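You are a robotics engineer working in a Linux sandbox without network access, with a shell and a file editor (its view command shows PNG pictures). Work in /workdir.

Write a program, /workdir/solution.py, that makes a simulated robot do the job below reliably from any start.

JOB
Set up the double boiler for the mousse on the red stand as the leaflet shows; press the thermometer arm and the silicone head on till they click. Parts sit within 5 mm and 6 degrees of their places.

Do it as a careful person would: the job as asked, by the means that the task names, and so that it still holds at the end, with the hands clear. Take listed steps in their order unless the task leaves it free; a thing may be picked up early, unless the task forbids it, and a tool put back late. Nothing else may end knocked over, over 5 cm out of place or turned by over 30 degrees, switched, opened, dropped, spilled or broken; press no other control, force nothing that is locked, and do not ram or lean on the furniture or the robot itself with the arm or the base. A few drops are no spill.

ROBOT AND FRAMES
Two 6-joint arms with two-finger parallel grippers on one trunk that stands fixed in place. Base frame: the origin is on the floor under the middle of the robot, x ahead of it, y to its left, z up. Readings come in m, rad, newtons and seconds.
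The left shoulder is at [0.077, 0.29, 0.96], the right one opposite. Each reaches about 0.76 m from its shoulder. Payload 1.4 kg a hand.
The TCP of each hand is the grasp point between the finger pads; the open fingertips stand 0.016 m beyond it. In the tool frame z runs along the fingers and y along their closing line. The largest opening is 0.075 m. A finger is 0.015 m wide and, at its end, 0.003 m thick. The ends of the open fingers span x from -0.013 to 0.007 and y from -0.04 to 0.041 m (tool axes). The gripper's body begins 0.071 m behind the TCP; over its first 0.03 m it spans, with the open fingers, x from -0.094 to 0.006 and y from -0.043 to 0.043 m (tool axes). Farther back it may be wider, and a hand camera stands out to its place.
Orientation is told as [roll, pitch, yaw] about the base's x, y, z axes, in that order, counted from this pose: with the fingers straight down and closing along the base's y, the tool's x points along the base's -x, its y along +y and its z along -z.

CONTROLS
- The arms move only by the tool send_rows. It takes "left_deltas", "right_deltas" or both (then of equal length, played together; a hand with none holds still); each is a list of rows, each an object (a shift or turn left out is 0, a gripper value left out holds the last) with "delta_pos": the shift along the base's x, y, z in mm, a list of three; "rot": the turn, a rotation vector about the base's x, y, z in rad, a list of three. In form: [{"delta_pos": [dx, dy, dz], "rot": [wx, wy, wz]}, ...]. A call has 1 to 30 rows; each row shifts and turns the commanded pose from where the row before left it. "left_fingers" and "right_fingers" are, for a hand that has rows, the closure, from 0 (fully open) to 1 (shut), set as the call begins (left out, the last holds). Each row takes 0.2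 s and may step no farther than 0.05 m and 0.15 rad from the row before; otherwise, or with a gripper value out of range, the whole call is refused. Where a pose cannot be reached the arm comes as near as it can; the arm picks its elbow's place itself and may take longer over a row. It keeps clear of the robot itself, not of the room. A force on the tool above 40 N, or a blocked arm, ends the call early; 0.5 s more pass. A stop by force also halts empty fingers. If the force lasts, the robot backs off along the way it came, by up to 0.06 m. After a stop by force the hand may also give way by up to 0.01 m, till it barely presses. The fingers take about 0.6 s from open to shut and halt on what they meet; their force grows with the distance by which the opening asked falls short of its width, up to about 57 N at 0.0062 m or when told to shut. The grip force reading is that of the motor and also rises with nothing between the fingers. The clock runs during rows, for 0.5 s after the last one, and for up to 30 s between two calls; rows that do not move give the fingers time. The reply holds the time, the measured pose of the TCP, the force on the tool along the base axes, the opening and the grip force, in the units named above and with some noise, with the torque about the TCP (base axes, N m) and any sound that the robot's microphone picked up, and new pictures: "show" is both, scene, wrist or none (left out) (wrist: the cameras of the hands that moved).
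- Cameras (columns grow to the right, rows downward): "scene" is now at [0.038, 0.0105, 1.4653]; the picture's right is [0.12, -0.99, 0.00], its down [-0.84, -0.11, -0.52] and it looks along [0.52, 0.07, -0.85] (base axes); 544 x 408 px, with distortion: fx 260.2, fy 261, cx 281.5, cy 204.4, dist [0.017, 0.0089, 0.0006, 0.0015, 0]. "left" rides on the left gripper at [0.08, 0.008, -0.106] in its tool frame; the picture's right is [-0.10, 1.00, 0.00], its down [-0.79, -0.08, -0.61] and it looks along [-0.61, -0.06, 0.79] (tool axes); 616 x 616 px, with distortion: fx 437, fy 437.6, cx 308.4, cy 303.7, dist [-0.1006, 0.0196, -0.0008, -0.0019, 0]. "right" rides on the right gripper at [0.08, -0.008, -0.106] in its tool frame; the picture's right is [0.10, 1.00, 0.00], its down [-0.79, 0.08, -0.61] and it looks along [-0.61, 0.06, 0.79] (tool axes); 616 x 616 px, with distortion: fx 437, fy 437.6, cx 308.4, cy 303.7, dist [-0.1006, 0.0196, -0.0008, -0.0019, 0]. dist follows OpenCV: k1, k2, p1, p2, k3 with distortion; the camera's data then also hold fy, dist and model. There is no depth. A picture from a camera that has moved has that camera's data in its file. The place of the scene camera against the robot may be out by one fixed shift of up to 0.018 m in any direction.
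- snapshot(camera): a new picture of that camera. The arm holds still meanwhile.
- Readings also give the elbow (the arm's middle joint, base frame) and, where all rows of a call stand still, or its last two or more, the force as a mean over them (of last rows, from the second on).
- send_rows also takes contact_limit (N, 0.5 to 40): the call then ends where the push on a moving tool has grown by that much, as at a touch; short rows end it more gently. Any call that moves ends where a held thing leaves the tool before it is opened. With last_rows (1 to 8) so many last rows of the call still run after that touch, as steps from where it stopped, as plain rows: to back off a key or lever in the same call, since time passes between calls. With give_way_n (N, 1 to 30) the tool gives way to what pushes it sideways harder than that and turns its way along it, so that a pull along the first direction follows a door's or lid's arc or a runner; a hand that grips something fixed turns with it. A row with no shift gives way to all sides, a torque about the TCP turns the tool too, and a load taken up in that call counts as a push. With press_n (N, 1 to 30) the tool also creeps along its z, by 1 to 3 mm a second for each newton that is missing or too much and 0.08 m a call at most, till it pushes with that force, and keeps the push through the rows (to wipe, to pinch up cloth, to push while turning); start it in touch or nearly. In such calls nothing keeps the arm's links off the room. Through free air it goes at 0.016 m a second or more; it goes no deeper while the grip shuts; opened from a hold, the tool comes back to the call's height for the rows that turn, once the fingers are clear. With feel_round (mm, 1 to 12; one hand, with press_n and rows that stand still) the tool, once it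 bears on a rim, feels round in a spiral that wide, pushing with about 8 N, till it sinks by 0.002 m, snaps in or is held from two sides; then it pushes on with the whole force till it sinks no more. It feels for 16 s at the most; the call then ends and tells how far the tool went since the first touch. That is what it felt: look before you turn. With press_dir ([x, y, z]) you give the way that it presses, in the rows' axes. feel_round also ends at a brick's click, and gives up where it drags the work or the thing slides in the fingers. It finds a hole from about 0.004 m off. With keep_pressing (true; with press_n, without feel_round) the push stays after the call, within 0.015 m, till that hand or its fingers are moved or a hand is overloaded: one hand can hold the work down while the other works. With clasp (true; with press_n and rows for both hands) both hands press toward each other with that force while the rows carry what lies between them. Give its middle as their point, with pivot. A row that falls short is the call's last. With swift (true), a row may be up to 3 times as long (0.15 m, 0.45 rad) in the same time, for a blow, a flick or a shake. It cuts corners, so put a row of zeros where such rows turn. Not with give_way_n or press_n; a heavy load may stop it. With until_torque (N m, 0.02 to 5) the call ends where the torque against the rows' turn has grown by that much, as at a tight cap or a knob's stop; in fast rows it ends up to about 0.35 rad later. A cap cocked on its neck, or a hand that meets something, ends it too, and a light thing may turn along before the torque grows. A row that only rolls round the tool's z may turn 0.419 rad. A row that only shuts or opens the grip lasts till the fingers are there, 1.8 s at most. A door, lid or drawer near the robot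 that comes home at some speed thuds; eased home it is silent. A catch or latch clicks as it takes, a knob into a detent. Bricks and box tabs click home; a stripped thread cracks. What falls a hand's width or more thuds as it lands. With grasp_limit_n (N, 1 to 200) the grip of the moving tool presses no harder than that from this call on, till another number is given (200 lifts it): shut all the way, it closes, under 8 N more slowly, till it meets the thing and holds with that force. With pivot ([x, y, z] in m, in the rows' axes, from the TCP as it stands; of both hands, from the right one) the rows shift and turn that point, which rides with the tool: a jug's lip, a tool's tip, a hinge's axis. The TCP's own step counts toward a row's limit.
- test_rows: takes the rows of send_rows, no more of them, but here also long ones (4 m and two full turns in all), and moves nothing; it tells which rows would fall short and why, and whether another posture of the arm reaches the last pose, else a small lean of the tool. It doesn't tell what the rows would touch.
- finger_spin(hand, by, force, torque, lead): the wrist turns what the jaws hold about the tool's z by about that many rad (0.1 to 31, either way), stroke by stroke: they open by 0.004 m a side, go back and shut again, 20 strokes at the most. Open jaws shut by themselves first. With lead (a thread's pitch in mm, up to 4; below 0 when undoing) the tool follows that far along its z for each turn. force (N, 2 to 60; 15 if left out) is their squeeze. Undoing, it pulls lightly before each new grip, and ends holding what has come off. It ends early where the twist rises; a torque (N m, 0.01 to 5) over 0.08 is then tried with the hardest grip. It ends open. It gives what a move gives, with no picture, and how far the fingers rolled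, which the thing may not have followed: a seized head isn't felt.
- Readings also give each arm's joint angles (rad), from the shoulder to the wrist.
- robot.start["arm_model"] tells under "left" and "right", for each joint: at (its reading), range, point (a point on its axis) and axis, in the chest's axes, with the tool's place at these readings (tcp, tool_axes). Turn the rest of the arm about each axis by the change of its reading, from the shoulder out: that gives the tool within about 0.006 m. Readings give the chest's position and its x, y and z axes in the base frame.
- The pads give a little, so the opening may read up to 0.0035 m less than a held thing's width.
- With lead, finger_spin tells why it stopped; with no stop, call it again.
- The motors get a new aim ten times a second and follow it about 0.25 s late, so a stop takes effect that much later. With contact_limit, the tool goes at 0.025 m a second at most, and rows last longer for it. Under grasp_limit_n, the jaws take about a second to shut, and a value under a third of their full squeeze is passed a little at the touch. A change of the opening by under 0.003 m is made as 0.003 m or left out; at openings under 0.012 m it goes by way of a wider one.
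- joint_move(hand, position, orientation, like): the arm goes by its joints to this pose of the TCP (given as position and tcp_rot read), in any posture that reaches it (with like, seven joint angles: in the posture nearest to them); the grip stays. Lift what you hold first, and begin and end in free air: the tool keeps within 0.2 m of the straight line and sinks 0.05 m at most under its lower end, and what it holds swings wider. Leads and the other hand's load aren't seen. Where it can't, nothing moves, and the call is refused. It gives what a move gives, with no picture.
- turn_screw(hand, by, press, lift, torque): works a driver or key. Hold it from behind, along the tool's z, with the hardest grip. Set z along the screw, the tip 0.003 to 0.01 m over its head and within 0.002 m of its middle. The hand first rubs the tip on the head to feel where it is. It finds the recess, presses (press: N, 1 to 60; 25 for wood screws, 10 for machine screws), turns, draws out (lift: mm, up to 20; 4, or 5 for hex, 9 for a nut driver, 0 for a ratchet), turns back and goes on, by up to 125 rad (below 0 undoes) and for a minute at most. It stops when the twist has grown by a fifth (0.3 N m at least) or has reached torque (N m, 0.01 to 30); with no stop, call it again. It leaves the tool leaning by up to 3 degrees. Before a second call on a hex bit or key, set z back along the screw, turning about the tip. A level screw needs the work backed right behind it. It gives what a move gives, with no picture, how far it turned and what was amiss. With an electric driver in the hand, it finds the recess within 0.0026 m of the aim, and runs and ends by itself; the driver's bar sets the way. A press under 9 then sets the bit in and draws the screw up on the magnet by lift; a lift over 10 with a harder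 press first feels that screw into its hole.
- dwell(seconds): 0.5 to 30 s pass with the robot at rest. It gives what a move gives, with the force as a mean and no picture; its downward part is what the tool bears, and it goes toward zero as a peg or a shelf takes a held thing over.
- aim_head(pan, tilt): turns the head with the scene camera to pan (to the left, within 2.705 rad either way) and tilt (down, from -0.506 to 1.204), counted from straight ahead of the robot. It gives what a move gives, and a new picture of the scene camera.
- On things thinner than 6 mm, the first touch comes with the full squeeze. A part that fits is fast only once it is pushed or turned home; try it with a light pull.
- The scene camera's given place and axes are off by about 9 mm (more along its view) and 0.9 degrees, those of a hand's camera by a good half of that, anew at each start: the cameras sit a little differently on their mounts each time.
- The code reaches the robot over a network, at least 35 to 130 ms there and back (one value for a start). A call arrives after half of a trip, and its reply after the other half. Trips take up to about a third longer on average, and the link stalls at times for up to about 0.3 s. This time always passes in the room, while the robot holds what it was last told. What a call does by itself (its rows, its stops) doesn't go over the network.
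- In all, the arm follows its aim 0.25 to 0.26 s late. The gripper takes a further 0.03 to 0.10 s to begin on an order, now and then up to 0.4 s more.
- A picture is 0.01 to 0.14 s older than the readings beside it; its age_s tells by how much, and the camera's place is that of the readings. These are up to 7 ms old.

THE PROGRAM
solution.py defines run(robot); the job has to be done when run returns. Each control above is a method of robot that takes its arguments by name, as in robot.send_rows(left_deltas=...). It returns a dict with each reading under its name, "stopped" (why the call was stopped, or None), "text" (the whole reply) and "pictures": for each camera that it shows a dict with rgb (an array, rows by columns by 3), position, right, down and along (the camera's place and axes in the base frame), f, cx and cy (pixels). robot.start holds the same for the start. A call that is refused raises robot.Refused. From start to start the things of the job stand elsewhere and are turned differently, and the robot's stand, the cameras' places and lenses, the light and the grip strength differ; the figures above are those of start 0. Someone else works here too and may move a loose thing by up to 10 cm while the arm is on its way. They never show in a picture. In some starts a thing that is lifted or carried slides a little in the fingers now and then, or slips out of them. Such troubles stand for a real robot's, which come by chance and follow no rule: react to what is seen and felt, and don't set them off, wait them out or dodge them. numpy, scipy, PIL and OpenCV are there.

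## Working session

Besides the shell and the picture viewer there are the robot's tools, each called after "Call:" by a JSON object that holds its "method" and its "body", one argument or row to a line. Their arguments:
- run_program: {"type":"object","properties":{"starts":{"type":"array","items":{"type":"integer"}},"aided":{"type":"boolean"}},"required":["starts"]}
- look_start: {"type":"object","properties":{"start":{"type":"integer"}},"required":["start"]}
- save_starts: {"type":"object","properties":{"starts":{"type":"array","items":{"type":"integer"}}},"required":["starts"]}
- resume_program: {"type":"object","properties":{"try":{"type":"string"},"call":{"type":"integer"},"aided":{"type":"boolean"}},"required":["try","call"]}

Start 0 reads:
t: 0.0
left_position: [0.3039, 0.1396, 0.9586]
left_tcp_rot: [0.003, -0.009, -0.011]
left_contact_force: [-0.1, 0.2, 0.1]
left_wrist_torque: [0.0, -0.01, -0.02]
left_width: 0.075
left_grasp_force: 0.2
left_joint angles: [0.513, 0.216, 0.0, 1.669, 1.251, 1.58, 0.503]
left_elbow: [0.127, 0.262, 1.218]
right_position: [0.3103, -0.1199, 0.9584]
right_tcp_rot: [0.007, -0.004, 0.012]
right_contact_force: [-0.1, -0.1, -0.1]
right_wrist_torque: [0.0, 0.0, 0.01]
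right_width: 0.075
right_grasp_force: 0.0
right_joint angles: [0.548, 0.276, 0.0, 1.595, 1.264, 1.566, 0.536]
right_elbow: [0.1381, -0.2521, 1.214]
chest position: [-0.0, 0.0002, 0.96]
chest axes: [[1.0, -0.0004, 0.0], [0.0004, 1.0, 0.0], [0.0, 0.0, 1.0]]
head pan, tilt: [0.124, 1.019]
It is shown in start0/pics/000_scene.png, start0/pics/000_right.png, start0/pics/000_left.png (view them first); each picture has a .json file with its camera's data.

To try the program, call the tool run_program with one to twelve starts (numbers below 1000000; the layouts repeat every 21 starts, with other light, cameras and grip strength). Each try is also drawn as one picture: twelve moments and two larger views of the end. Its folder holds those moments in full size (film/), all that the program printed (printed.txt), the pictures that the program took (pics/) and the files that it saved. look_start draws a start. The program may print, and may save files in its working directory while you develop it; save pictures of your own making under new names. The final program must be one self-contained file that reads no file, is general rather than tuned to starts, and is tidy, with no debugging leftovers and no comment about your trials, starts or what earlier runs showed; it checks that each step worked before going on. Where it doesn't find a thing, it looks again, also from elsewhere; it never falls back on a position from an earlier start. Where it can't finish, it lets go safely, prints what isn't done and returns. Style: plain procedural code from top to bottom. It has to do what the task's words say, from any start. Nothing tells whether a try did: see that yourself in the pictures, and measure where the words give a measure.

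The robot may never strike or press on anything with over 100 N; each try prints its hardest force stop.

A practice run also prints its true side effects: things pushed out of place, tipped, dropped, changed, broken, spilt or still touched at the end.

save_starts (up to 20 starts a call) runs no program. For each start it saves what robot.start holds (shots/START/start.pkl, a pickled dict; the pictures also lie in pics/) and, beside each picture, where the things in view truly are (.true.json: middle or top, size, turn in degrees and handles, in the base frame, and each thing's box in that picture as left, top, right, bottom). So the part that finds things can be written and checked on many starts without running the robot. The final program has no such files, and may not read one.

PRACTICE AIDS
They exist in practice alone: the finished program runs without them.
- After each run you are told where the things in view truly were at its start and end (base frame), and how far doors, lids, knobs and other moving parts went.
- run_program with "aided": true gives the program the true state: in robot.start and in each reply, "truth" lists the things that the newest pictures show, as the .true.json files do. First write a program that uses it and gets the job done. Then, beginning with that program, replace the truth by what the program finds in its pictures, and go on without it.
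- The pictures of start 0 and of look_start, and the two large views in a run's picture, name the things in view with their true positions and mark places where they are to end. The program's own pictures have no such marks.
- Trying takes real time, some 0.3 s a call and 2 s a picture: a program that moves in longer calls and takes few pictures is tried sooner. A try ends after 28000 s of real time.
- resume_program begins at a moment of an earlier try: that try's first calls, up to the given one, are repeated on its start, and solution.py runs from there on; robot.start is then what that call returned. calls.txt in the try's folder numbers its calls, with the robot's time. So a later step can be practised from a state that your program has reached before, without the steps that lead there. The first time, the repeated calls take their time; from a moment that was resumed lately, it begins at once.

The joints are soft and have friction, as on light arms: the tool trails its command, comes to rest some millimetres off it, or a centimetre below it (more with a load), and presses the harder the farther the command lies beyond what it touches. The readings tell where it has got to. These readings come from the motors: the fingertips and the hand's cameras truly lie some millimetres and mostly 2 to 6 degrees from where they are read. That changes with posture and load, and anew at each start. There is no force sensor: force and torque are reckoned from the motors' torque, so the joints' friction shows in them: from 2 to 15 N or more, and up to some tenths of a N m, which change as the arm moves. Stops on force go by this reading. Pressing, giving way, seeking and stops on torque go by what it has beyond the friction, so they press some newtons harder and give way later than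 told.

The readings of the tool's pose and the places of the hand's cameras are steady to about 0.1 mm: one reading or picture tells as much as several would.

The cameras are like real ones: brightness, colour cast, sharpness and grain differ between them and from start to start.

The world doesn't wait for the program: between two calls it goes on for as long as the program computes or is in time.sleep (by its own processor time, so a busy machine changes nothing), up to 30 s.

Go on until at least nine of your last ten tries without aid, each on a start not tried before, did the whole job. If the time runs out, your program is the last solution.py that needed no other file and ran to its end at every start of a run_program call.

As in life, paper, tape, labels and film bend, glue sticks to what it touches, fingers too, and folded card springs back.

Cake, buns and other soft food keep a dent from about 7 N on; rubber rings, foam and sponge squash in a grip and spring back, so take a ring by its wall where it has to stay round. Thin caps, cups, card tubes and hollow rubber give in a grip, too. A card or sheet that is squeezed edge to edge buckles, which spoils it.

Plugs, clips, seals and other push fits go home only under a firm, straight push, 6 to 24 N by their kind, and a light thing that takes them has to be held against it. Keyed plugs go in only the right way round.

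```bash
cd /workdir; ls -laR . | head -50; cat start0/pics/*.json; nproc; free -g; python3 -c "import cv2, numpy, scipy; print(cv2.__version__, numpy.__version__, scipy.__version__)"
```

```text
.:
total 16
drwxr-xr-x  4 agent agent 4096 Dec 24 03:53 .
drwxr-xr-x 22 root  root  4096 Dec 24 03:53 ..
drwxr-xr-x  2 agent agent 4096 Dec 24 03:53 pics
drwxr-xr-x  3 agent agent 4096 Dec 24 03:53 start0

./pics:
total 8
drwxr-xr-x 2 agent agent 4096 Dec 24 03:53 .
drwxr-xr-x 4 agent agent 4096 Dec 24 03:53 ..

./start0:
total 12
drwxr-xr-x 3 agent agent 4096 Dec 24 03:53 .
drwxr-xr-x 4 agent agent 4096 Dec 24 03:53 ..
drwxr-xr-x 2 agent agent 4096 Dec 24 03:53 pics

./start0/pics:
total 1184
drwxr-xr-x 2 agent agent   4096 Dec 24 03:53 .
drwxr-xr-x 3 agent agent   4096 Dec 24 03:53 ..
-rw-r--r-- 1 agent agent    277 Jan  1  1970 000_left.json
-rw-r--r-- 1 agent agent 429600 Jan  1  1970 000_left.png
-rw-r--r-- 1 agent agent    278 Jan  1  1970 000_right.json
-rw-r--r-- 1 agent agent 473232 Jan  1  1970 000_right.png
-rw-r--r-- 1 agent agent    272 Jan  1  1970 000_scene.json
-rw-r--r-- 1 agent agent 285988 Jan  1  1970 000_scene.png
{"position": [0.2226, 0.1489, 1.0646], "right": [0.1073, 0.9942, 0.0055], "down": [0.781, -0.0877, 0.6184], "along": [0.6153, -0.062, -0.7859], "f": 437.0, "cx": 308.4, "cy": 303.7, "fy": 437.6, "dist": [-0.1006, 0.0196, -0.0008, -0.0019, 0], "model": "radial", "age_s": 0.016}{"position": [0.2301, -0.1306, 1.0653], "right": [-0.1103, 0.9938, 0.0076], "down": [0.7843, 0.0823, 0.615], "along": [0.6106, 0.0738, -0.7885], "f": 437.0, "cx": 308.4, "cy": 303.7, "fy": 437.6, "dist": [-0.1006, 0.0196, -0.0008, -0.0019, 0], "model": "radial", "age_s": 0.036}{"position": [0.038, 0.0105, 1.4653], "right": [0.1239, -0.9923, 0.0], "down": [-0.8447, -0.1055, -0.5247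], "along": [0.5206, 0.065, -0.8513], "f": 260.2, "cx": 281.5, "cy": 204.4, "fy": 261.0, "dist": [0.017, 0.0089, 0.0006, 0.0015, 0], "model": "radial", "age_s": 0.018}2
               total        used        free      shared  buff/cache   available
Mem:               3           0           3           0           0           3
Swap:              0           0           0
4.12.0 2.3.5 1.16.1
```

View /workdir/start0/pics/000_scene.png

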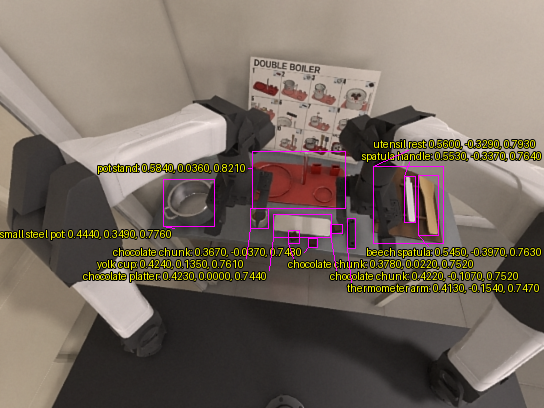

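View /workdir/start0/pics/000_right.png

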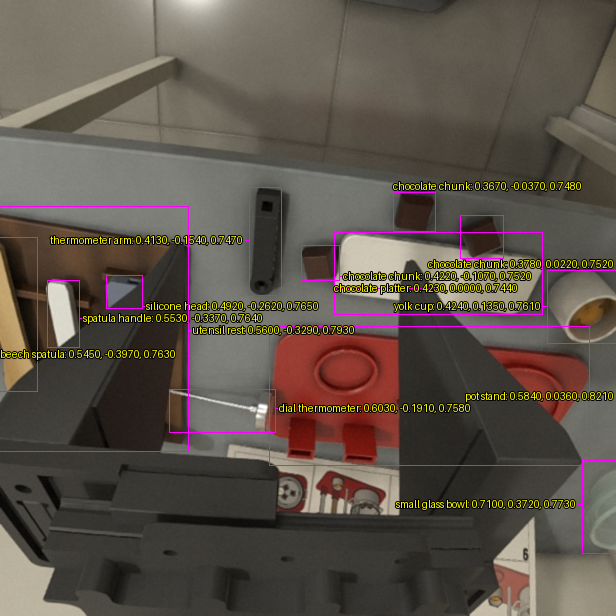

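View /workdir/start0/pics/000_left.png

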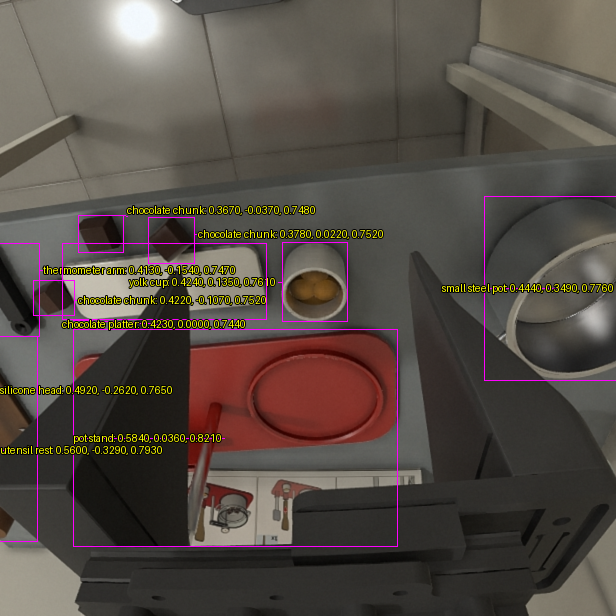

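Call:
{"method": "save_starts", "body": {
  "starts": [0,1,2,3,4,5,6,7,8,9,10,11,12,13,14,15,16,17,18,19]
}}

```text
shots/0: start.pkl, pics/000_scene.true.json, pics/000_right.true.json, pics/000_left.true.json
shots/1: start.pkl, pics/000_scene.true.json, pics/000_right.true.json, pics/000_left.true.json
shots/2: start.pkl, pics/000_scene.true.json, pics/000_right.true.json, pics/000_left.true.json
shots/3: start.pkl, pics/000_scene.true.json, pics/000_right.true.json, pics/000_left.true.json
shots/4: start.pkl, pics/000_scene.true.json, pics/000_right.true.json, pics/000_left.true.json
shots/5: start.pkl, pics/000_scene.true.json, pics/000_right.true.json, pics/000_left.true.json
shots/6: start.pkl, pics/000_scene.true.json, pics/000_right.true.json, pics/000_left.true.json
shots/7: start.pkl, pics/000_scene.true.json, pics/000_right.true.json, pics/000_left.true.json
shots/8: start.pkl, pics/000_scene.true.json, pics/000_right.true.json, pics/000_left.true.json
shots/9: start.pkl, pics/000_scene.true.json, pics/000_right.true.json, pics/000_left.true.json
shots/10: start.pkl, pics/000_scene.true.json, pics/000_right.true.json, pics/000_left.true.json
shots/11: start.pkl, pics/000_scene.true.json, pics/000_right.true.json, pics/000_left.true.json
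shots/12: start.pkl, pics/000_scene.true.json, pics/000_right.true.json, pics/000_left.true.json
shots/13: start.pkl, pics/000_scene.true.json, pics/000_right.true.json, pics/000_left.true.json
shots/14: start.pkl, pics/000_scene.true.json, pics/000_right.true.json, pics/000_left.true.json
shots/15: start.pkl, pics/000_scene.true.json, pics/000_right.true.json, pics/000_left.true.json
shots/16: start.pkl, pics/000_scene.true.json, pics/000_right.true.json, pics/000_left.true.json
shots/17: start.pkl, pics/000_scene.true.json, pics/000_right.true.json, pics/000_left.true.json
shots/18: start.pkl, pics/000_scene.true.json, pics/000_right.true.json, pics/000_left.true.json
shots/19: start.pkl, pics/000_scene.true.json, pics/000_right.true.json, pics/000_left.true.json
```

Call:
{"method": "look_start", "body": {
  "start": 1
}}

```text
t: 0.0
left_position: [0.3143, 0.1058, 0.9597]
left_tcp_rot: [-0.011, -0.002, -0.01]
left_contact_force: [0.7, -0.4, -0.7]
left_wrist_torque: [0.0, -0.05, 0.02]
left_width: 0.0751
left_grasp_force: 0.0
left_joint angles: [0.574, 0.316, 0.0, 1.538, 1.279, 1.562, 0.562]
left_elbow: [0.146, 0.2448, 1.211]
right_position: [0.2919, -0.1604, 1.0058]
right_tcp_rot: [0.012, 0.002, 0.005]
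right_contact_force: [-0.6, -0.2, -0.3]
right_wrist_torque: [-0.01, 0.0, 0.0]
right_width: 0.0751
right_grasp_force: 0.0
right_joint angles: [0.463, 0.141, 0.0, 1.573, 1.424, 1.559, 0.457]
right_elbow: [0.1109, -0.2752, 1.2211]
chest position: [0.0, 0.0, 0.96]
chest axes: [[1.0, -0.0004, 0.0], [0.0004, 1.0, 0.0], [0.0, 0.0, 1.0]]
head pan, tilt: [-0.026, 1.035]
pictures: runs/002_start1/pics/000_scene.png, runs/002_start1/pics/000_right.png, runs/002_start1/pics/000_left.png
```

```bash
cd /workdir; ls -R shots/0 runs; for c in scene left right; do echo $c; python3 -c "
import json;d=json.load(open('shots/0/pics/000_$c.true.json'))
print(type(d))
for x in (d if isinstance(d,list) else d.items()): print(x)"; done; python3 -c "
import pickle
d=pickle.load(open('shots/0/start.pkl','rb'))
for k,v in d.items():
    if k=='pictures':
        for c,p in v.items(): print(c,{a:(b.shape if a=='rgb' else b) for a,b in p.items()})
    else: print(repr(k),v)
"
```

```text
runs:
002_start1

runs/002_start1:
pics

runs/002_start1/pics:
000_left.json
000_left.png
000_right.json
000_right.png
000_scene.json
000_scene.png

shots/0:
pics
start.pkl

shots/0/pics:
000_left.json
000_left.png
000_left.true.json
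000_right.json
000_right.png
000_right.true.json
000_scene.json
000_scene.png
000_scene.true.json
scene
<class 'dict'>
('time_s', 0.0)
('things', [{'name': 'pot stand', 'centre': [0.584, 0.036, 0.821], 'size': [0.34, 0.17, 0.163], 'yaw': -89.0, 'tilt': 0, 'foot_top_z': [0.74, 0.903], 'box': [252, 151, 345, 208]}, {'name': 'small steel pot', 'centre': [0.444, 0.349, 0.776], 'size': [0.187, 0.139, 0.072], 'yaw': 135.0, 'tilt': 0, 'foot_top_z': [0.74, 0.812], 'box': [163, 179, 214, 226]}, {'name': 'small glass bowl', 'centre': [0.71, 0.372, 0.773], 'size': [0.153, 0.153, 0.066], 'yaw': -86.0, 'tilt': 0, 'foot_top_z': [0.74, 0.806]}, {'name': 'chocolate chunk', 'centre': [0.367, -0.037, 0.748], 'size': [0.026, 0.026, 0.016], 'yaw': -179.0, 'tilt': 0, 'foot_top_z': [0.74, 0.756], 'box': [308, 238, 317, 247]}, {'name': 'chocolate chunk', 'centre': [0.378, 0.022, 0.752], 'size': [0.026, 0.026, 0.016], 'yaw': 34.0, 'tilt': 18, 'foot_top_z': [0.74, 0.765], 'box': [288, 230, 299, 243]}, {'name': 'chocolate chunk', 'centre': [0.422, -0.107, 0.752], 'size': [0.026, 0.026, 0.016], 'yaw': -161.0, 'tilt': 15, 'foot_top_z': [0.74, 0.764], 'box': [330, 224, 342, 233]}, {'name': 'yolk cup', 'centre': [0.424, 0.135, 0.761], 'size': [0.052, 0.052, 0.042], 'yaw': -91.0, 'tilt': 0, 'foot_top_z': [0.74, 0.782], 'box': [250, 208, 268, 228]}, {'name': 'beech spatula', 'centre': [0.545, -0.397, 0.763], 'size': [0.048, 0.006, 0.23], 'yaw': -94.0, 'tilt': 90, 'foot_top_z': [0.76, 0.766], 'box': [418, 175, 438, 235]}, {'name': 'spatula handle', 'centre': [0.553, -0.337, 0.764], 'size': [0.02, 0.009, 0.178], 'yaw': -94.0, 'tilt': 90, 'foot_top_z': [0.76, 0.769], 'box': [404, 176, 415, 222]}, {'name': 'dial thermometer', 'centre': [0.603, -0.191, 0.758], 'size': [0.04, 0.04, 0.115], 'yaw': -176.0, 'tilt':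 81, 'foot_top_z': [0.727, 0.79]}, {'name': 'silicone head', 'centre': [0.492, -0.262, 0.765], 'size': [0.05, 0.011, 0.076], 'yaw': -94.0, 'tilt': 90, 'foot_top_z': [0.76, 0.771]}, {'name': 'thermometer arm', 'centre': [0.413, -0.154, 0.747], 'size': [0.094, 0.021, 0.014], 'yaw': -180.0, 'tilt': 0, 'foot_top_z': [0.74, 0.754], 'box': [347, 218, 355, 248]}, {'name': 'chocolate platter', 'centre': [0.423, 0.0, 0.744], 'size': [0.18, 0.06, 0.008], 'yaw': -90.0, 'tilt': 0, 'foot_top_z': [0.74, 0.748], 'box': [273, 214, 331, 237]}, {'name': 'utensil rest', 'centre': [0.56, -0.329, 0.793], 'size': [0.2, 0.28, 0.106], 'yaw': -94.0, 'tilt': 0, 'foot_top_z': [0.74, 0.846], 'box': [373, 166, 443, 243]}])
left
<class 'dict'>
('time_s', 0.0)
('things', [{'name': 'pot stand', 'centre': [0.584, 0.036, 0.821], 'size': [0.34, 0.17, 0.163], 'yaw': -89.0, 'tilt': 0, 'foot_top_z': [0.74, 0.903], 'box': [73, 329, 397, 546]}, {'name': 'small steel pot', 'centre': [0.444, 0.349, 0.776], 'size': [0.187, 0.139, 0.072], 'yaw': 135.0, 'tilt': 0, 'foot_top_z': [0.74, 0.812], 'box': [484, 196, 637, 380]}, {'name': 'small glass bowl', 'centre': [0.71, 0.372, 0.773], 'size': [0.153, 0.153, 0.066], 'yaw': -86.0, 'tilt': 0, 'foot_top_z': [0.74, 0.806]}, {'name': 'chocolate chunk', 'centre': [0.367, -0.037, 0.748], 'size': [0.026, 0.026, 0.016], 'yaw': -179.0, 'tilt': 0, 'foot_top_z': [0.74, 0.756], 'box': [78, 215, 123, 252]}, {'name': 'chocolate chunk', 'centre': [0.378, 0.022, 0.752], 'size': [0.026, 0.026, 0.016], 'yaw': 34.0, 'tilt': 18, 'foot_top_z': [0.74, 0.765], 'box': [148, 217, 194, 263]}, {'name': 'chocolate chunk', 'centre': [0.422, -0.107, 0.752], 'size': [0.026, 0.026, 0.016], 'yaw': -161.0, 'tilt': 15, 'foot_top_z': [0.74, 0.764], 'box': [33, 280, 74, 315]}, {'name': 'yolk cup', 'centre':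 [0.424, 0.135, 0.761], 'size': [0.052, 0.052, 0.042], 'yaw': -91.0, 'tilt': 0, 'foot_top_z': [0.74, 0.782], 'box': [282, 242, 347, 321]}, {'name': 'beech spatula', 'centre': [0.545, -0.397, 0.763], 'size': [0.048, 0.006, 0.23], 'yaw': -94.0, 'tilt': 90, 'foot_top_z': [0.76, 0.766]}, {'name': 'spatula handle', 'centre': [0.553, -0.337, 0.764], 'size': [0.02, 0.009, 0.178], 'yaw': -94.0, 'tilt': 90, 'foot_top_z': [0.76, 0.769]}, {'name': 'dial thermometer', 'centre': [0.603, -0.191, 0.758], 'size': [0.04, 0.04, 0.115], 'yaw': -176.0, 'tilt': 81, 'foot_top_z': [0.727, 0.79]}, {'name': 'silicone head', 'centre': [0.492, -0.262, 0.765], 'size': [0.05, 0.011, 0.076], 'yaw': -94.0, 'tilt': 90, 'foot_top_z': [0.76, 0.771], 'box': [-23, 381, -18, 398]}, {'name': 'thermometer arm', 'centre': [0.413, -0.154, 0.747], 'size': [0.094, 0.021, 0.014], 'yaw': -180.0, 'tilt': 0, 'foot_top_z': [0.74, 0.754], 'box': [-24, 243, 39, 336]}, {'name': 'chocolate platter', 'centre': [0.423, 0.0, 0.744], 'size': [0.18, 0.06, 0.008], 'yaw': -90.0, 'tilt': 0, 'foot_top_z': [0.74, 0.748], 'box': [62, 243, 266, 319]}, {'name': 'utensil rest', 'centre': [0.56, -0.329, 0.793], 'size': [0.2, 0.28, 0.106], 'yaw': -94.0, 'tilt': 0, 'foot_top_z': [0.74, 0.846], 'box': [-24, 336, 37, 541]}])
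right
<class 'dict'>
('time_s', 0.0)
('things', [{'name': 'pot stand', 'centre': [0.584, 0.036, 0.821], 'size': [0.34, 0.17, 0.163], 'yaw': -89.0, 'tilt': 0, 'foot_top_z': [0.74, 0.903], 'box': [269, 326, 589, 465]}, {'name': 'small steel pot', 'centre': [0.444, 0.349, 0.776], 'size': [0.187, 0.139, 0.072], 'yaw': 135.0, 'tilt': 0, 'foot_top_z': [0.74, 0.812]}, {'name': 'small glass bowl', 'centre': [0.71, 0.372, 0.773], 'size': [0.153, 0.153, 0.066], 'yaw': -86.0, 'tilt': 0, 'foot_top_z': [0.74, 0.806], 'box': [582, 460, 634, 553]}, {'name': 'chocolate chunk', 'centre': [0.367, -0.037, 0.748], 'size': [0.026, 0.026, 0.016], 'yaw': -179.0, 'tilt': 0, 'foot_top_z': [0.74, 0.756], 'box': [393, 192, 435, 231]}, {'name': 'chocolate chunk', 'centre': [0.378, 0.022, 0.752], 'size': [0.026, 0.026, 0.016], 'yaw': 34.0, 'tilt': 18, 'foot_top_z': [0.74, 0.765], 'box': [460, 215, 503, 258]}, {'name': 'chocolate chunk', 'centre': [0.422, -0.107, 0.752], 'size': [0.026, 0.026, 0.016], 'yaw': -161.0, 'tilt': 15, 'foot_top_z': [0.74, 0.764], 'box': [301, 245, 339, 280]}, {'name': 'yolk cup', 'centre': [0.424, 0.135, 0.761], 'size': [0.052, 0.052, 0.042], 'yaw': -91.0, 'tilt': 0, 'foot_top_z': [0.74, 0.782], 'box': [547, 270, 625, 343]}, {'name': 'beech spatula', 'centre': [0.545, -0.397, 0.763], 'size': [0.048, 0.006, 0.23], 'yaw': -94.0, 'tilt': 90, 'foot_top_z': [0.76, 0.766], 'box': [-24, 237, 37, 391]}, {'name': 'spatula handle', 'centre': [0.553, -0.337, 0.764], 'size': [0.02, 0.009, 0.178], 'yaw': -94.0, 'tilt': 90, 'foot_top_z': [0.76, 0.769], 'box': [47, 280, 79, 347]}, {'name': 'dial thermometer', 'centre': [0.603, -0.191, 0.758], 'size': [0.04, 0.04, 0.115], 'yaw': -176.0, 'tilt': 81, 'foot_top_z': [0.727, 0.79], 'box': [169, 389, 275, 432]}, {'name': 'silicone head', 'centre':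 [0.492, -0.262, 0.765], 'size': [0.05, 0.011, 0.076], 'yaw': -94.0, 'tilt': 90, 'foot_top_z': [0.76, 0.771], 'box': [106, 275, 142, 308]}, {'name': 'thermometer arm', 'centre': [0.413, -0.154, 0.747], 'size': [0.094, 0.021, 0.014], 'yaw': -180.0, 'tilt': 0, 'foot_top_z': [0.74, 0.754], 'box': [249, 187, 281, 295]}, {'name': 'chocolate platter', 'centre': [0.423, 0.0, 0.744], 'size': [0.18, 0.06, 0.008], 'yaw': -90.0, 'tilt': 0, 'foot_top_z': [0.74, 0.748], 'box': [334, 232, 542, 314]}, {'name': 'utensil rest', 'centre': [0.56, -0.329, 0.793], 'size': [0.2, 0.28, 0.106], 'yaw': -94.0, 'tilt': 0, 'foot_top_z': [0.74, 0.846], 'box': [-23, 206, 188, 451]}])
'stopped' None
'text' t: 0.0
left_position: [0.3039, 0.1396, 0.9586]
left_tcp_rot: [0.003, -0.009, -0.011]
left_contact_force: [-0.1, 0.2, 0.1]
left_wrist_torque: [0.0, -0.01, -0.02]
left_width: 0.075
left_grasp_force: 0.2
left_joint angles: [0.513, 0.216, 0.0, 1.669, 1.251, 1.58, 0.503]
left_elbow: [0.127, 0.262, 1.218]
right_position: [0.3103, -0.1199, 0.9584]
right_tcp_rot: [0.007, -0.004, 0.012]
right_contact_force: [-0.1, -0.1, -0.1]
right_wrist_torque: [0.0, 0.0, 0.01]
right_width: 0.075
right_grasp_force: 0.0
right_joint angles: [0.548, 0.276, 0.0, 1.595, 1.264, 1.566, 0.536]
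right_elbow: [0.1381, -0.2521, 1.214]
chest position: [-0.0, 0.0002, 0.96]
chest axes: [[1.0, -0.0004, 0.0], [0.0004, 1.0, 0.0], [0.0, 0.0, 1.0]]
head pan, tilt: [0.124, 1.019]
't' 0.0
'left_position' [0.3039, 0.1396, 0.9586]
'left_tcp_rot' [0.003, -0.009, -0.011]
'left_contact_force' [-0.1, 0.2, 0.1]
'left_wrist_torque' [0.0, -0.01, -0.02]
'left_width' 0.075
'left_grasp_force' 0.2
'left_joint angles' [0.513, 0.216, 0.0, 1.669, 1.251, 1.58, 0.503]
'left_elbow' [0.127, 0.262, 1.218]
'right_position' [0.3103, -0.1199, 0.9584]
'right_tcp_rot' [0.007, -0.004, 0.012]
'right_contact_force' [-0.1, -0.1, -0.1]
'right_wrist_torque' [0.0, 0.0, 0.01]
'right_width' 0.075
'right_grasp_force' 0.0
'right_joint angles' [0.548, 0.276, 0.0, 1.595, 1.264, 1.566, 0.536]
'right_elbow' [0.1381, -0.2521, 1.214]
'chest position' [-0.0, 0.0002, 0.96]
'chest axes' [[1.0, -0.0004, 0.0], [0.0004, 1.0, 0.0], [0.0, 0.0, 1.0]]
'head pan, tilt' [0.124, 1.019]
scene {'position': array([0.038 , 0.0105, 1.4653]), 'right': array([ 0.1239, -0.9923,  0.    ]), 'down': array([-0.8447, -0.1055, -0.5247]), 'along': array([ 0.5206,  0.065 , -0.8513]), 'f': 260.2, 'cx': 281.5, 'cy': 204.4, 'fy': 261.0, 'dist': array([0.017 , 0.0089, 0.0006, 0.0015, 0.    ]), 'model': 'radial', 'age_s': 0.018, 'rgb': (408, 544, 3)}
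right {'position': array([ 0.2301, -0.1306,  1.0653]), 'right': array([-0.1103,  0.9938,  0.0076]), 'down': array([0.7843, 0.0823, 0.615 ]), 'along': array([ 0.6106,  0.0738, -0.7885]), 'f': 437.0, 'cx': 308.4, 'cy': 303.7, 'fy': 437.6, 'dist': array([-0.1006,  0.0196, -0.0008, -0.0019,  0.    ]), 'model': 'radial', 'age_s': 0.036, 'rgb': (616, 616, 3)}
left {'position': array([0.2226, 0.1489, 1.0646]), 'right': array([0.1073, 0.9942, 0.0055]), 'down': array([ 0.781 , -0.0877,  0.6184]), 'along': array([ 0.6153, -0.062 , -0.7859]), 'f': 437.0, 'cx': 308.4, 'cy': 303.7, 'fy': 437.6, 'dist': array([-0.1006,  0.0196, -0.0008, -0.0019,  0.    ]), 'model': 'radial', 'age_s': 0.016, 'rgb': (616, 616, 3)}
'arm_model' {'left': {'at': [0.51295, 0.21677, 0.0, 1.66784, 1.25105, 1.57865, 0.50265], 'range': [[-2.58309, 3.01942], [-1.53589, 2.05949], [0.0, 0.0], [0.03491, 3.05433], [-1.53589, 1.53589], [0.03491, 3.10669], [-2.05949, 2.05949]], 'point': [[0.06, 0.3, -0.0409], [0.0774, 0.2902, 0.0], [0.0774, 0.2902, 0.0], [0.1269, 0.2623, 0.2578], [0.3461, 0.1388, 0.2392], [0.3809, 0.1192, 0.1655], [0.3468, 0.1388, 0.13]], 'axis': [[0.0, 0.0, -1.0], [0.4908, 0.8713, 0.0], [0.0, 0.0, 0.0], [0.4908, 0.8713, 0.0], [0.4908, 0.8713, 0.0], [0.8712, -0.4908, 0.0059], [-0.009, -0.004, 1.0]], 'slides': [False, False, False, False, False, False, False], 'tcp': [0.3039, 0.1397, -0.0014], 'tool_axes': [[-0.9999, 0.0104, -0.009], [0.0104, 0.9999, 0.0041], [0.009, 0.004, -1.0]]}, 'right': {'at': [0.54873, 0.27611, 0.0, 1.59488, 1.26397, 1.56626, 0.53617], 'range': [[-2.58309, 3.01942], [-1.53589, 2.05949], [0.0, 0.0], [0.03491, 3.05433], [-1.53589, 1.53589], [0.03491, 3.10669], [-2.05949, 2.05949]], 'point': [[0.06, -0.3, -0.0409], [0.0771, -0.2895, 0.0], [0.0771, -0.2895, 0.0], [0.1385, -0.252, 0.254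], [0.3533, -0.1207, 0.2388], [0.3874, -0.0998, 0.1651], [0.3538, -0.1202, 0.1295]], 'axis': [[0.0, 0.0, 1.0], [-0.5216, 0.8532, 0.0], [0.0, 0.0, 0.0], [-0.5216, 0.8532, 0.0], [-0.5216, 0.8532, 0.0], [-0.8532, -0.5216, -0.0065], [0.0031, 0.0073, -1.0]], 'slides': [False, False, False, False, False, False, False], 'tcp': [0.3102, -0.1198, -0.0016], 'tool_axes': [[-0.9999, -0.0127, -0.0032], [-0.0127, 0.9999, 0.0073], [0.0031, 0.0073, -1.0]]}}
```

View /workdir/runs/002_start1/pics/000_scene.png

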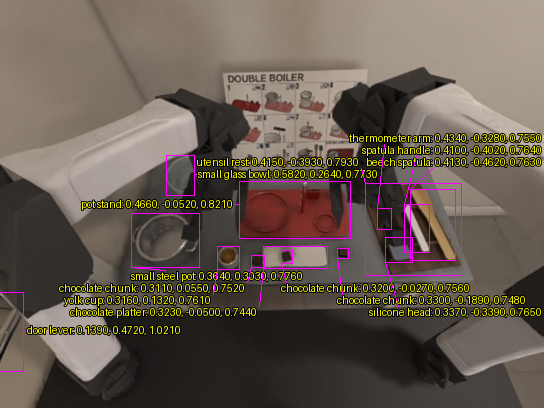

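Call:
{"method": "save_starts", "body": {
  "starts": [20,21,22]
}}

```text
shots/20: start.pkl, pics/000_scene.true.json, pics/000_right.true.json, pics/000_left.true.json
shots/21: start.pkl, pics/000_scene.true.json, pics/000_right.true.json, pics/000_left.true.json
shots/22: start.pkl, pics/000_scene.true.json, pics/000_right.true.json, pics/000_left.true.json
```

```bash
cd /workdir; mkdir -p dev; cat > dev/tab.py <<'E'
import json,collections
def truth(s):
    T={}
    for c in ['scene','left','right']:
        for t in json.load(open(f'/workdir/shots/{s}/pics/000_{c}.true.json'))['things']:
            T[(t['name'],tuple(t['centre']))]=t
    return list(T.values())
if __name__=='__main__':
    D=collections.defaultdict(list)
    for s in range(23):
        for t in truth(s): D[t['name']].append((s,t))
    for n,l in D.items():
        print(n, set(tuple(t['size']) for s,t in l))
        print('   '+' | '.join(f"{s}:{int(t['centre'][0]*1000)},{int(t['centre'][1]*1000)},{int(t['centre'][2]*1000)} y{int(t.get('yaw',0))}"+(f" t{t['tilt']}" if t.get('tilt') else '') for s,t in l))
E
python3 dev/tab.py
python3 -c "
import cv2,numpy as np
ims=[cv2.imread(f'shots/{s}/pics/000_scene.png')[40:320,60:520] for s in range(21)]
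for i,m in enumerate(ims): 
    m=m.copy();cv2.putText(m,str(i),(5,25),0,0.8,(0,255,255),2);ims[i]=m
cv2.imwrite('dev/m1.jpg',np.vstack([np.hstack(ims[i:i+3]) for i in range(0,12,3)]))
cv2.imwrite('dev/m2.jpg',np.vstack([np.hstack(ims[i:i+3]) for i in range(12,21,3)]))
"
```

```text
pot stand {(0.34, 0.17, 0.163)}
   0:584,36,821 y-89 | 1:466,-52,821 y-91 | 2:472,-23,821 y-91 | 3:523,42,821 y-90 | 4:480,68,821 y-90 | 5:549,37,821 y-93 | 6:603,102,821 y-92 | 7:477,28,821 y-90 | 8:472,-18,821 y-92 | 9:521,50,821 y-91 | 10:565,39,821 y-93 | 11:483,-8,821 y-90 | 12:587,-17,821 y-93 | 13:477,76,821 y-85 | 14:560,85,821 y-83 | 15:488,102,821 y-80 | 16:423,142,821 y-90 | 17:544,-18,821 y-86 | 18:447,129,821 y-94 | 19:525,42,821 y-89 | 20:521,91,821 y-89 | 21:584,36,821 y-89 | 22:466,-52,821 y-91
small steel pot {(0.187, 0.139, 0.072)}
   0:444,349,776 y135 | 1:364,303,776 y79 | 2:321,339,776 y77 | 3:400,393,776 y-95 | 4:369,451,776 y-39 | 5:410,443,776 y-177 | 6:440,440,776 y33 | 7:324,447,776 y-74 | 8:388,315,776 y-93 | 9:426,368,776 y-86 | 10:418,425,776 y176 | 11:362,345,776 y-90 | 12:455,322,776 y-88 | 13:381,441,776 y-89 | 14:420,489,776 y-44 | 15:353,436,776 y59 | 16:294,532,776 y50 | 17:478,304,776 y177 | 18:317,453,776 y178 | 19:401,389,776 y-135 | 20:401,395,776 y-99 | 21:444,349,776 y135 | 22:364,303,776 y79
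small glass bowl {(0.153, 0.153, 0.066)}
   0:710,372,773 y-86 | 1:582,264,773 y-170 | 2:719,347,773 y-140 | 3:623,362,773 y-90 | 4:597,413,773 y-6 | 5:654,392,773 y-56 | 6:694,436,773 y-5 | 7:641,381,773 y-177 | 8:665,294,773 y87 | 9:605,367,773 y-96 | 10:636,412,773 y-1 | 11:590,337,773 y-142 | 12:634,326,773 y-94 | 13:677,422,773 y10 | 14:697,440,773 y-127 | 15:610,451,773 y-148 | 16:553,460,773 y94 | 17:696,362,773 y171 | 18:564,429,773 y25 | 19:666,364,773 y-87 | 20:669,402,773 y-12 | 21:710,372,773 y-86 | 22:582,264,773 y-170
chocolate chunk {(0.026, 0.026, 0.016)}
   0:367,-37,748 y-179 | 0:378,22,752 y34 t18 | 0:422,-107,752 y-161 t15 | 1:320,-27,756 y-162 | 1:311,55,752 y-115 t18 | 1:330,-189,748 y83 | 2:320,-160,748 y-144 | 2:310,37,756 y-100 | 2:289,-47,753 y15 t24 | 3:398,-113,748 y-21 | 3:644,126,748 y-89 | 3:332,74,753 y61 t17 | 4:351,-96,748 y89 | 4:348,219,748 y3 | 4:321,174,756 y-87 | 5:405,133,753 y-11 t22 | 5:385,27,756 y-11 | 5:384,-120,748 y-27 | 6:471,248,748 y3 | 6:388,-28,748 y-142 | 6:407,142,756 y172 | 7:596,105,748 y-58 | 7:341,-150,748 y165 | 7:297,175,748 y163 | 8:272,290,748 y-11 | 8:336,-210,748 y138 | 8:324,-149,748 y14 | 9:374,100,756 y87 | 9:332,3,752 y-70 t22 | 9:368,-161,748 y168 | 10:363,-1,753 y-92 t21 | 10:368,152,756 y-16 | 10:343,-63,748 y-60 | 11:356,-27,756 y23 | 11:339,-153,748 y-2 | 11:279,115,748 y123 | 12:368,100,748 y-164 | 12:464,188,748 y5 | 12:370,-3,748 y-6 | 13:266,396,748 y-12 | 13:330,-57,748 y166 | 13:329,147,756 y-110 | 14:554,313,748 y-34 | 14:349,230,748 y175 | 14:338,50,755 y32 t25 | 15:299,-77,748 y9 | 15:310,171,756 y-141 | 15:287,3,752 y26 t20 | 16:543,230,748 y77 | 16:282,169,756 y178 | 16:234,199,756 y138 | 17:347,85,756 y-164 | 17:385,-51,756 y175 | 17:315,-18,748 y-3 | 18:247,-81,748 y-150 | 18:238,121,753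 y97 t19 | 18:304,-31,748 y-71 | 19:389,-113,748 y-178 | 19:336,-130,748 y-166 | 19:319,147,748 y-149 | 20:383,-40,754 y-112 t22 | 20:373,-95,748 y168 | 20:314,0,748 y63 | 21:367,-37,748 y-179 | 21:378,22,752 y34 t18 | 21:422,-107,752 y-161 t15 | 22:320,-27,756 y-162 | 22:311,55,752 y-115 t18 | 22:330,-189,748 y83
yolk cup {(0.052, 0.052, 0.042)}
   0:424,135,761 y-91 | 1:316,132,761 y33 | 2:307,159,761 y128 | 3:365,211,761 y-98 | 4:313,281,761 y-93 | 5:435,276,761 y-68 | 6:405,280,761 y-171 | 7:442,285,761 y-14 | 8:290,131,761 y-75 | 9:384,196,761 y-68 | 10:379,231,761 y-67 | 11:347,161,761 y154 | 12:445,121,761 y-103 | 13:292,220,761 y23 | 14:351,301,761 y40 | 15:315,271,761 y110 | 16:257,287,761 y-96 | 17:375,152,761 y-81 | 18:257,293,761 y32 | 19:377,223,761 y122 | 20:355,199,761 y-154 | 21:424,135,761 y-91 | 22:316,132,761 y33
beech spatula {(0.048, 0.006, 0.23)}
   0:545,-397,763 y-94 t90 | 1:413,-462,763 y-84 t90 | 2:417,-402,763 y-91 t90 | 3:506,-359,763 y-84 t90 | 4:514,-312,763 y-91 t90 | 5:460,-347,763 y-91 t90 | 6:508,-284,763 y-90 t90 | 7:405,-364,763 y-89 t90 | 8:396,-471,763 y-92 t90 | 9:562,-370,763 y-93 t90 | 10:466,-358,763 y-87 t90 | 11:458,-398,763 y-89 t90 | 12:550,-433,763 y-93 t90 | 13:452,-300,763 y-91 t90 | 14:466,-292,763 y-97 t90 | 15:434,-318,763 y-92 t90 | 16:401,-268,763 y-85 t90 | 17:552,-411,763 y-90 t90 | 18:357,-297,763 y-90 t90 | 19:473,-338,763 y-90 t90 | 20:506,-307,763 y-88 t90 | 21:545,-397,763 y-94 t90 | 22:413,-462,763 y-84 t90
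spatula handle {(0.02, 0.009, 0.178)}
   0:553,-337,764 y-94 t90 | 1:410,-402,764 y-84 t90 | 2:422,-342,764 y-91 t90 | 3:504,-299,764 y-84 t90 | 4:501,-254,764 y-108 t91 | 5:465,-287,764 y-91 t90 | 6:512,-227,764 y-92 t90 | 7:408,-303,764 y-89 t90 | 8:403,-412,764 y-92 t90 | 9:569,-310,764 y-93 t90 | 10:466,-298,764 y-87 t90 | 11:461,-338,764 y-89 t90 | 12:558,-373,764 y-93 t90 | 13:457,-240,764 y-91 t90 | 14:471,-237,764 y-109 t90 | 15:441,-258,764 y-92 t90 | 16:400,-208,764 y-85 t90 | 17:556,-351,764 y-90 t90 | 18:360,-237,764 y-90 t90 | 19:477,-278,764 y-90 t90 | 20:507,-247,764 y-88 t90 | 21:553,-337,764 y-94 t90 | 22:410,-402,764 y-84 t90
dial thermometer {(0.04, 0.04, 0.115)}
   0:603,-191,758 y-176 t81 | 1:543,-322,755 y-178 t84 | 2:466,-252,755 y140 t84 | 3:526,-239,759 y77 t80 | 4:660,-206,755 y-74 t75 | 6:531,-198,808 y10 t154 | 7:446,-224,759 y-66 t80 | 8:542,-341,755 y85 t75 | 9:708,-292,755 y-104 t75 | 10:708,-229,751 y-131 t80 | 11:522,-223,759 y171 t80 | 12:690,-344,755 y132 t84 | 13:604,-190,755 y-54 t75 | 14:588,-266,758 y98 t79 | 15:585,-268,755 y115 t84 | 16:520,-200,765 y-43 t65 | 17:696,-327,759 y5 t80 | 18:418,-134,755 y-14 t75 | 19:591,-202,808 y-90 | 20:703,-337,797 y153 t180 | 21:603,-191,758 y-176 t81 | 22:543,-322,755 y-178 t84
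silicone head {(0.05, 0.011, 0.076)}
   0:492,-262,765 y-94 t90 | 1:337,-339,765 y-84 t90 | 2:357,-270,765 y-91 t90 | 3:431,-235,765 y-84 t90 | 4:455,-179,765 y-91 t90 | 5:400,-215,765 y-91 t90 | 6:446,-153,765 y-90 t90 | 7:341,-234,765 y-89 t90 | 8:340,-338,765 y-92 t90 | 9:507,-235,765 y-93 t90 | 10:396,-231,765 y-87 t90 | 11:394,-268,765 y-89 t90 | 12:496,-298,765 y-93 t90 | 13:393,-167,765 y-91 t90 | 14:411,-155,765 y-93 t90 | 15:378,-184,765 y-92 t90 | 16:329,-142,765 y-85 t90 | 17:490,-279,765 y-90 t90 | 18:294,-166,765 y-90 t90 | 19:411,-207,765 y-90 t90 | 20:438,-179,765 y-88 t90 | 21:492,-262,765 y-94 t90 | 22:337,-339,765 y-84 t90
thermometer arm {(0.094, 0.021, 0.014)}
   0:413,-154,747 y-180 | 1:434,-328,755 y-174 | 2:661,-327,747 y-137 | 3:330,-239,747 y-88 | 4:552,-182,755 y179 | 5:498,-217,755 y179 | 6:741,-298,747 y-150 | 7:633,-230,747 y116 | 8:438,-342,755 y178 | 9:386,-21,755 y-79 | 10:494,-225,755 y-177 | 11:626,-348,751 y107 t12 | 12:422,-163,752 y105 t7 | 13:313,6,755 y-153 | 14:374,-57,747 y-40 | 15:458,-177,755 y106 | 16:230,-135,747 y-89 | 17:405,-345,747 y-88 | 18:654,-160,747 y158 | 19:503,-407,747 y-166 | 20:536,-174,755 y-178 | 21:413,-154,747 y-180 | 22:434,-328,755 y-174
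chocolate platter {(0.18, 0.06, 0.008)}
   0:423,0,744 y-90 | 1:323,-50,744 y-90 | 2:321,-9,744 y-79 | 3:373,50,744 y-90 | 4:323,100,744 y-90 | 5:366,76,744 y-90 | 6:431,108,744 y-80 | 7:343,33,744 y-91 | 8:316,-17,744 y-98 | 9:377,29,744 y-90 | 10:390,70,744 y-80 | 11:338,-27,744 y-84 | 12:423,-50,744 y-90 | 13:328,75,744 y-91 | 14:373,100,744 y-90 | 15:323,100,744 y-90 | 16:256,144,744 y-85 | 17:373,0,744 y-90 | 18:279,123,744 y-96 | 19:380,70,744 y-90 | 20:379,57,744 y-92 | 21:423,0,744 y-90 | 22:323,-50,744 y-90
utensil rest {(0.2, 0.28, 0.106)}
   0:560,-329,793 y-94 | 1:415,-393,793 y-84 | 2:428,-334,793 y-91 | 3:509,-290,793 y-84 | 4:526,-244,793 y-91 | 5:471,-279,793 y-91 | 6:518,-216,793 y-90 | 7:414,-295,793 y-89 | 8:409,-404,793 y-92 | 9:576,-302,793 y-93 | 10:472,-290,793 y-87 | 11:467,-330,793 y-89 | 12:564,-365,793 y-93 | 13:463,-232,793 y-91 | 14:480,-222,793 y-93 | 15:447,-250,793 y-92 | 16:405,-199,793 y-85 | 17:562,-343,793 y-90 | 18:366,-228,793 y-90 | 19:483,-270,793 y-90 | 20:513,-238,793 y-88 | 21:560,-329,793 y-94 | 22:415,-393,793 y-84Traceback (most recent call last):
  File "/workdir/dev/tab.py", line 13, in <module>
    print(n, set(tuple(t['size']) for s,t in l))
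             ~~~^^^^^^^^^^^^^^^^^^^^^^^^^^^^^^^
  File "/workdir/dev/tab.py", line 13, in <genexpr>
    print(n, set(tuple(t['size']) for s,t in l))
                       ~^^^^^^^^
KeyError: 'size'
```

View /workdir/dev/m1.jpg

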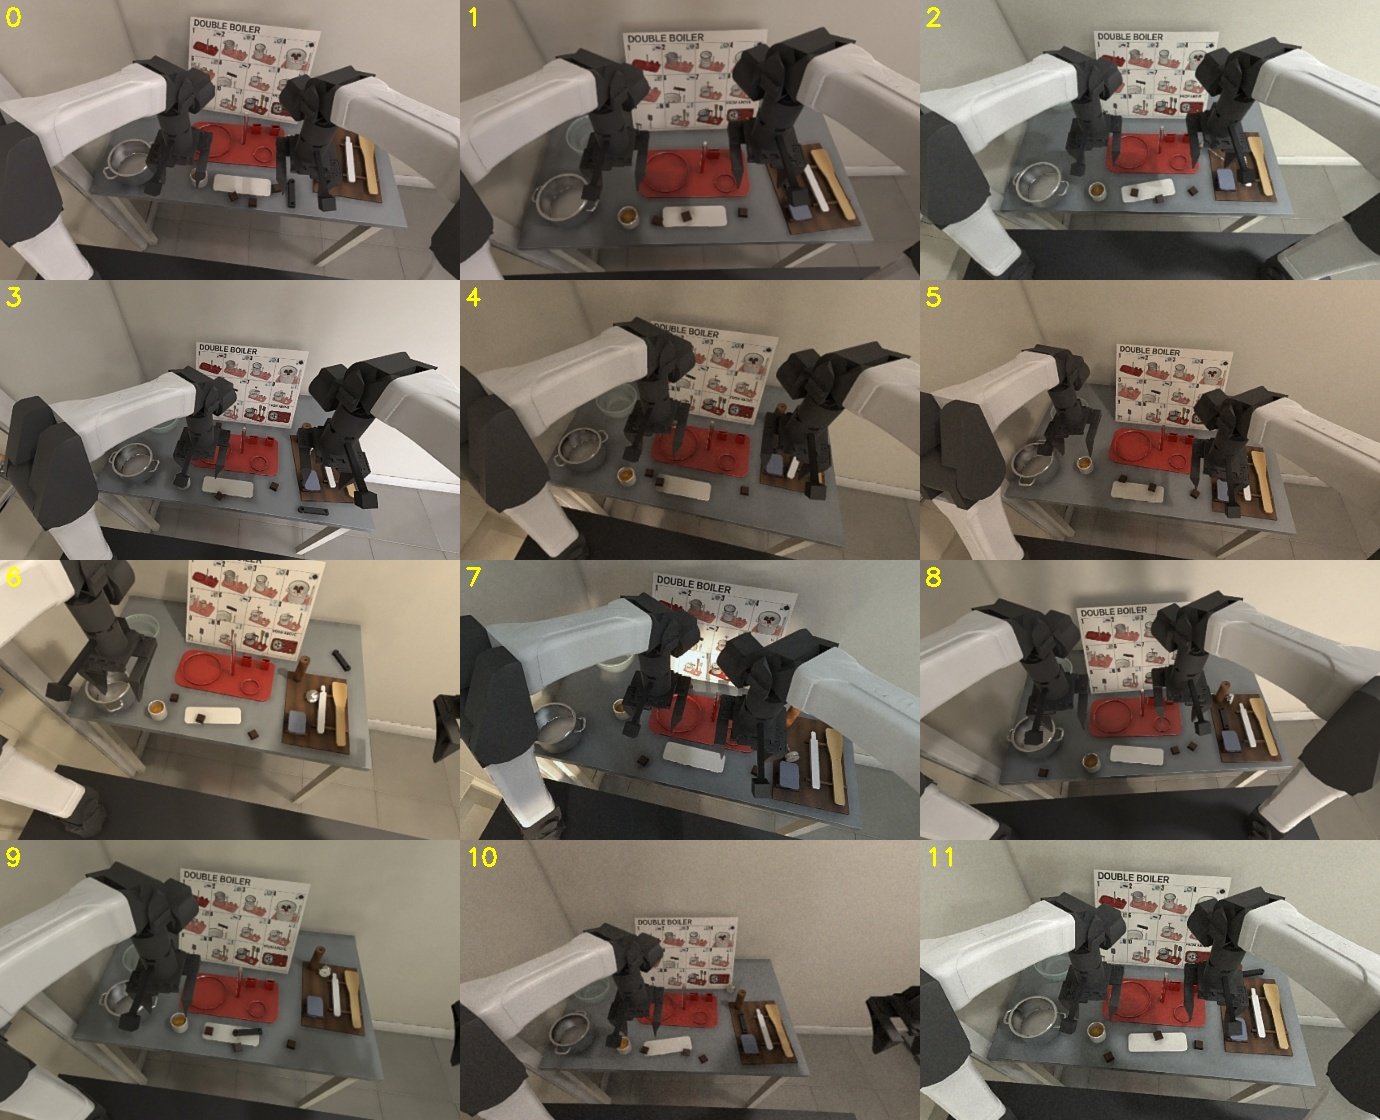

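```bash
cd /workdir; cat > solution.py <<'E'
import numpy as np
from scipy.spatial.transform import Rotation as Rot
R0=np.diag([-1.,1,-1])
def pose(r,h):
    return np.array(r[h+'_position']), Rot.from_euler('xyz',r[h+'_tcp_rot']).as_matrix()@R0
def run(robot):
    r=robot.joint_move(hand='left',position=[0.2,0.55,1.05],orientation=[0,0,0.8])
    print(r['text'])
    r=robot.joint_move(hand='right',position=[0.2,-0.55,1.05],orientation=[0,0,-0.8])
    r=robot.aim_head(pan=0,tilt=0.95)
    print(r['text'])
    for p,o in [([0.40,-0.05,1.05],[0,-0.9,0]),([0.50,0.02,1.02],[0,-1.0,0]),([0.50,-0.13,1.02],[0,-1.0,0]),([0.47,0.03,0.95],[0,-0.7,0]),([0.47,-0.16,0.95],[0,-0.7,0])]:
        try:
            r=robot.joint_move(hand='right',position=p,orientation=o)
            print(r['text'])
            r=robot.snapshot(camera='right')
            print(r['text'])
        except robot.Refused as e: print('refused',e)
    print(r.keys())
E
```

```text
(no output)
```

Call:
{"method": "run_program", "body": {
  "starts": [1],
  "aided": true
}}

```text
start 1: the program crashed; ended at 0 s after 1 calls; force stops 0; side effects: none; picture: runs/004_start1/film.png
truly, at the start (base frame, m): pot stand middle [0.466, -0.052, 0.821], turned -91.0 degrees; small steel pot middle [0.364, 0.303, 0.776], turned 79.0 degrees; small glass bowl middle [0.582, 0.264, 0.773], turned -170.0 degrees; chocolate chunk middle [0.32, -0.027, 0.756], turned -162.0 degrees; chocolate chunk middle [0.311, 0.055, 0.752], turned -115.0 degrees; chocolate chunk middle [0.33, -0.189, 0.748], turned 83.0 degrees; yolk cup middle [0.316, 0.132, 0.761], turned 33.0 degrees; beech spatula middle [0.413, -0.462, 0.763], turned -84.0 degrees; spatula handle middle [0.41, -0.402, 0.764],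 turned -84.0 degrees; dial thermometer middle [0.543, -0.322, 0.755], turned -178.0 degrees; silicone head middle [0.337, -0.339, 0.765], turned -84.0 degrees; thermometer arm middle [0.434, -0.328, 0.755], turned -174.0 degrees; chocolate platter middle [0.323, -0.05, 0.744], turned -90.0 degrees; utensil rest middle [0.415, -0.393, 0.793], turned -84.0 degrees; door lever middle [0.139, 0.472, 1.021], turned to -0.0 degrees (shut 0.0, open 40.0)
truly, at the end (base frame, m): pot stand middle [0.466, -0.052, 0.821], turned -91.0 degrees; small steel pot middle [0.364, 0.303, 0.776], turned 79.0 degrees; small glass bowl middle [0.582, 0.264, 0.773], turned -170.0 degrees; chocolate chunk middle [0.32, -0.027, 0.756], turned -162.0 degrees; chocolate chunk middle [0.311, 0.055, 0.752], turned -115.0 degrees; chocolate chunk middle [0.33, -0.189, 0.748], turned 83.0 degrees; yolk cup middle [0.316, 0.132, 0.761], turned 33.0 degrees; beech spatula middle [0.413, -0.462, 0.763], turned -84.0 degrees; spatula handle middle [0.41, -0.402, 0.764], turned -84.0 degrees; dial thermometer middle [0.543, -0.322, 0.755], turned -178.0 degrees; silicone head middle [0.337, -0.339, 0.765], turned -84.0 degrees; thermometer arm middle [0.434, -0.328, 0.755], turned -174.0 degrees; chocolate platter middle [0.323, -0.05, 0.744], turned -90.0 degrees; utensil rest middle [0.415, -0.393, 0.793], turned -84.0 degrees; door lever middle [0.139, 0.472, 1.021], turned to -0.0 degrees (shut 0.0, open 40.0)
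truly, parts that move: door lever turns from 0 (shut) to 40 (open) degrees: -0 at the start, -0 to -0 on the way, -0 at the end
Traceback (most recent call last):
  File "solution.py", line 7, in run
    r=robot.joint_move(hand='left',position=[0.2,0.55,1.05],orientation=[0,0,0.8])
Refused: it found no way there; nothing moved
```

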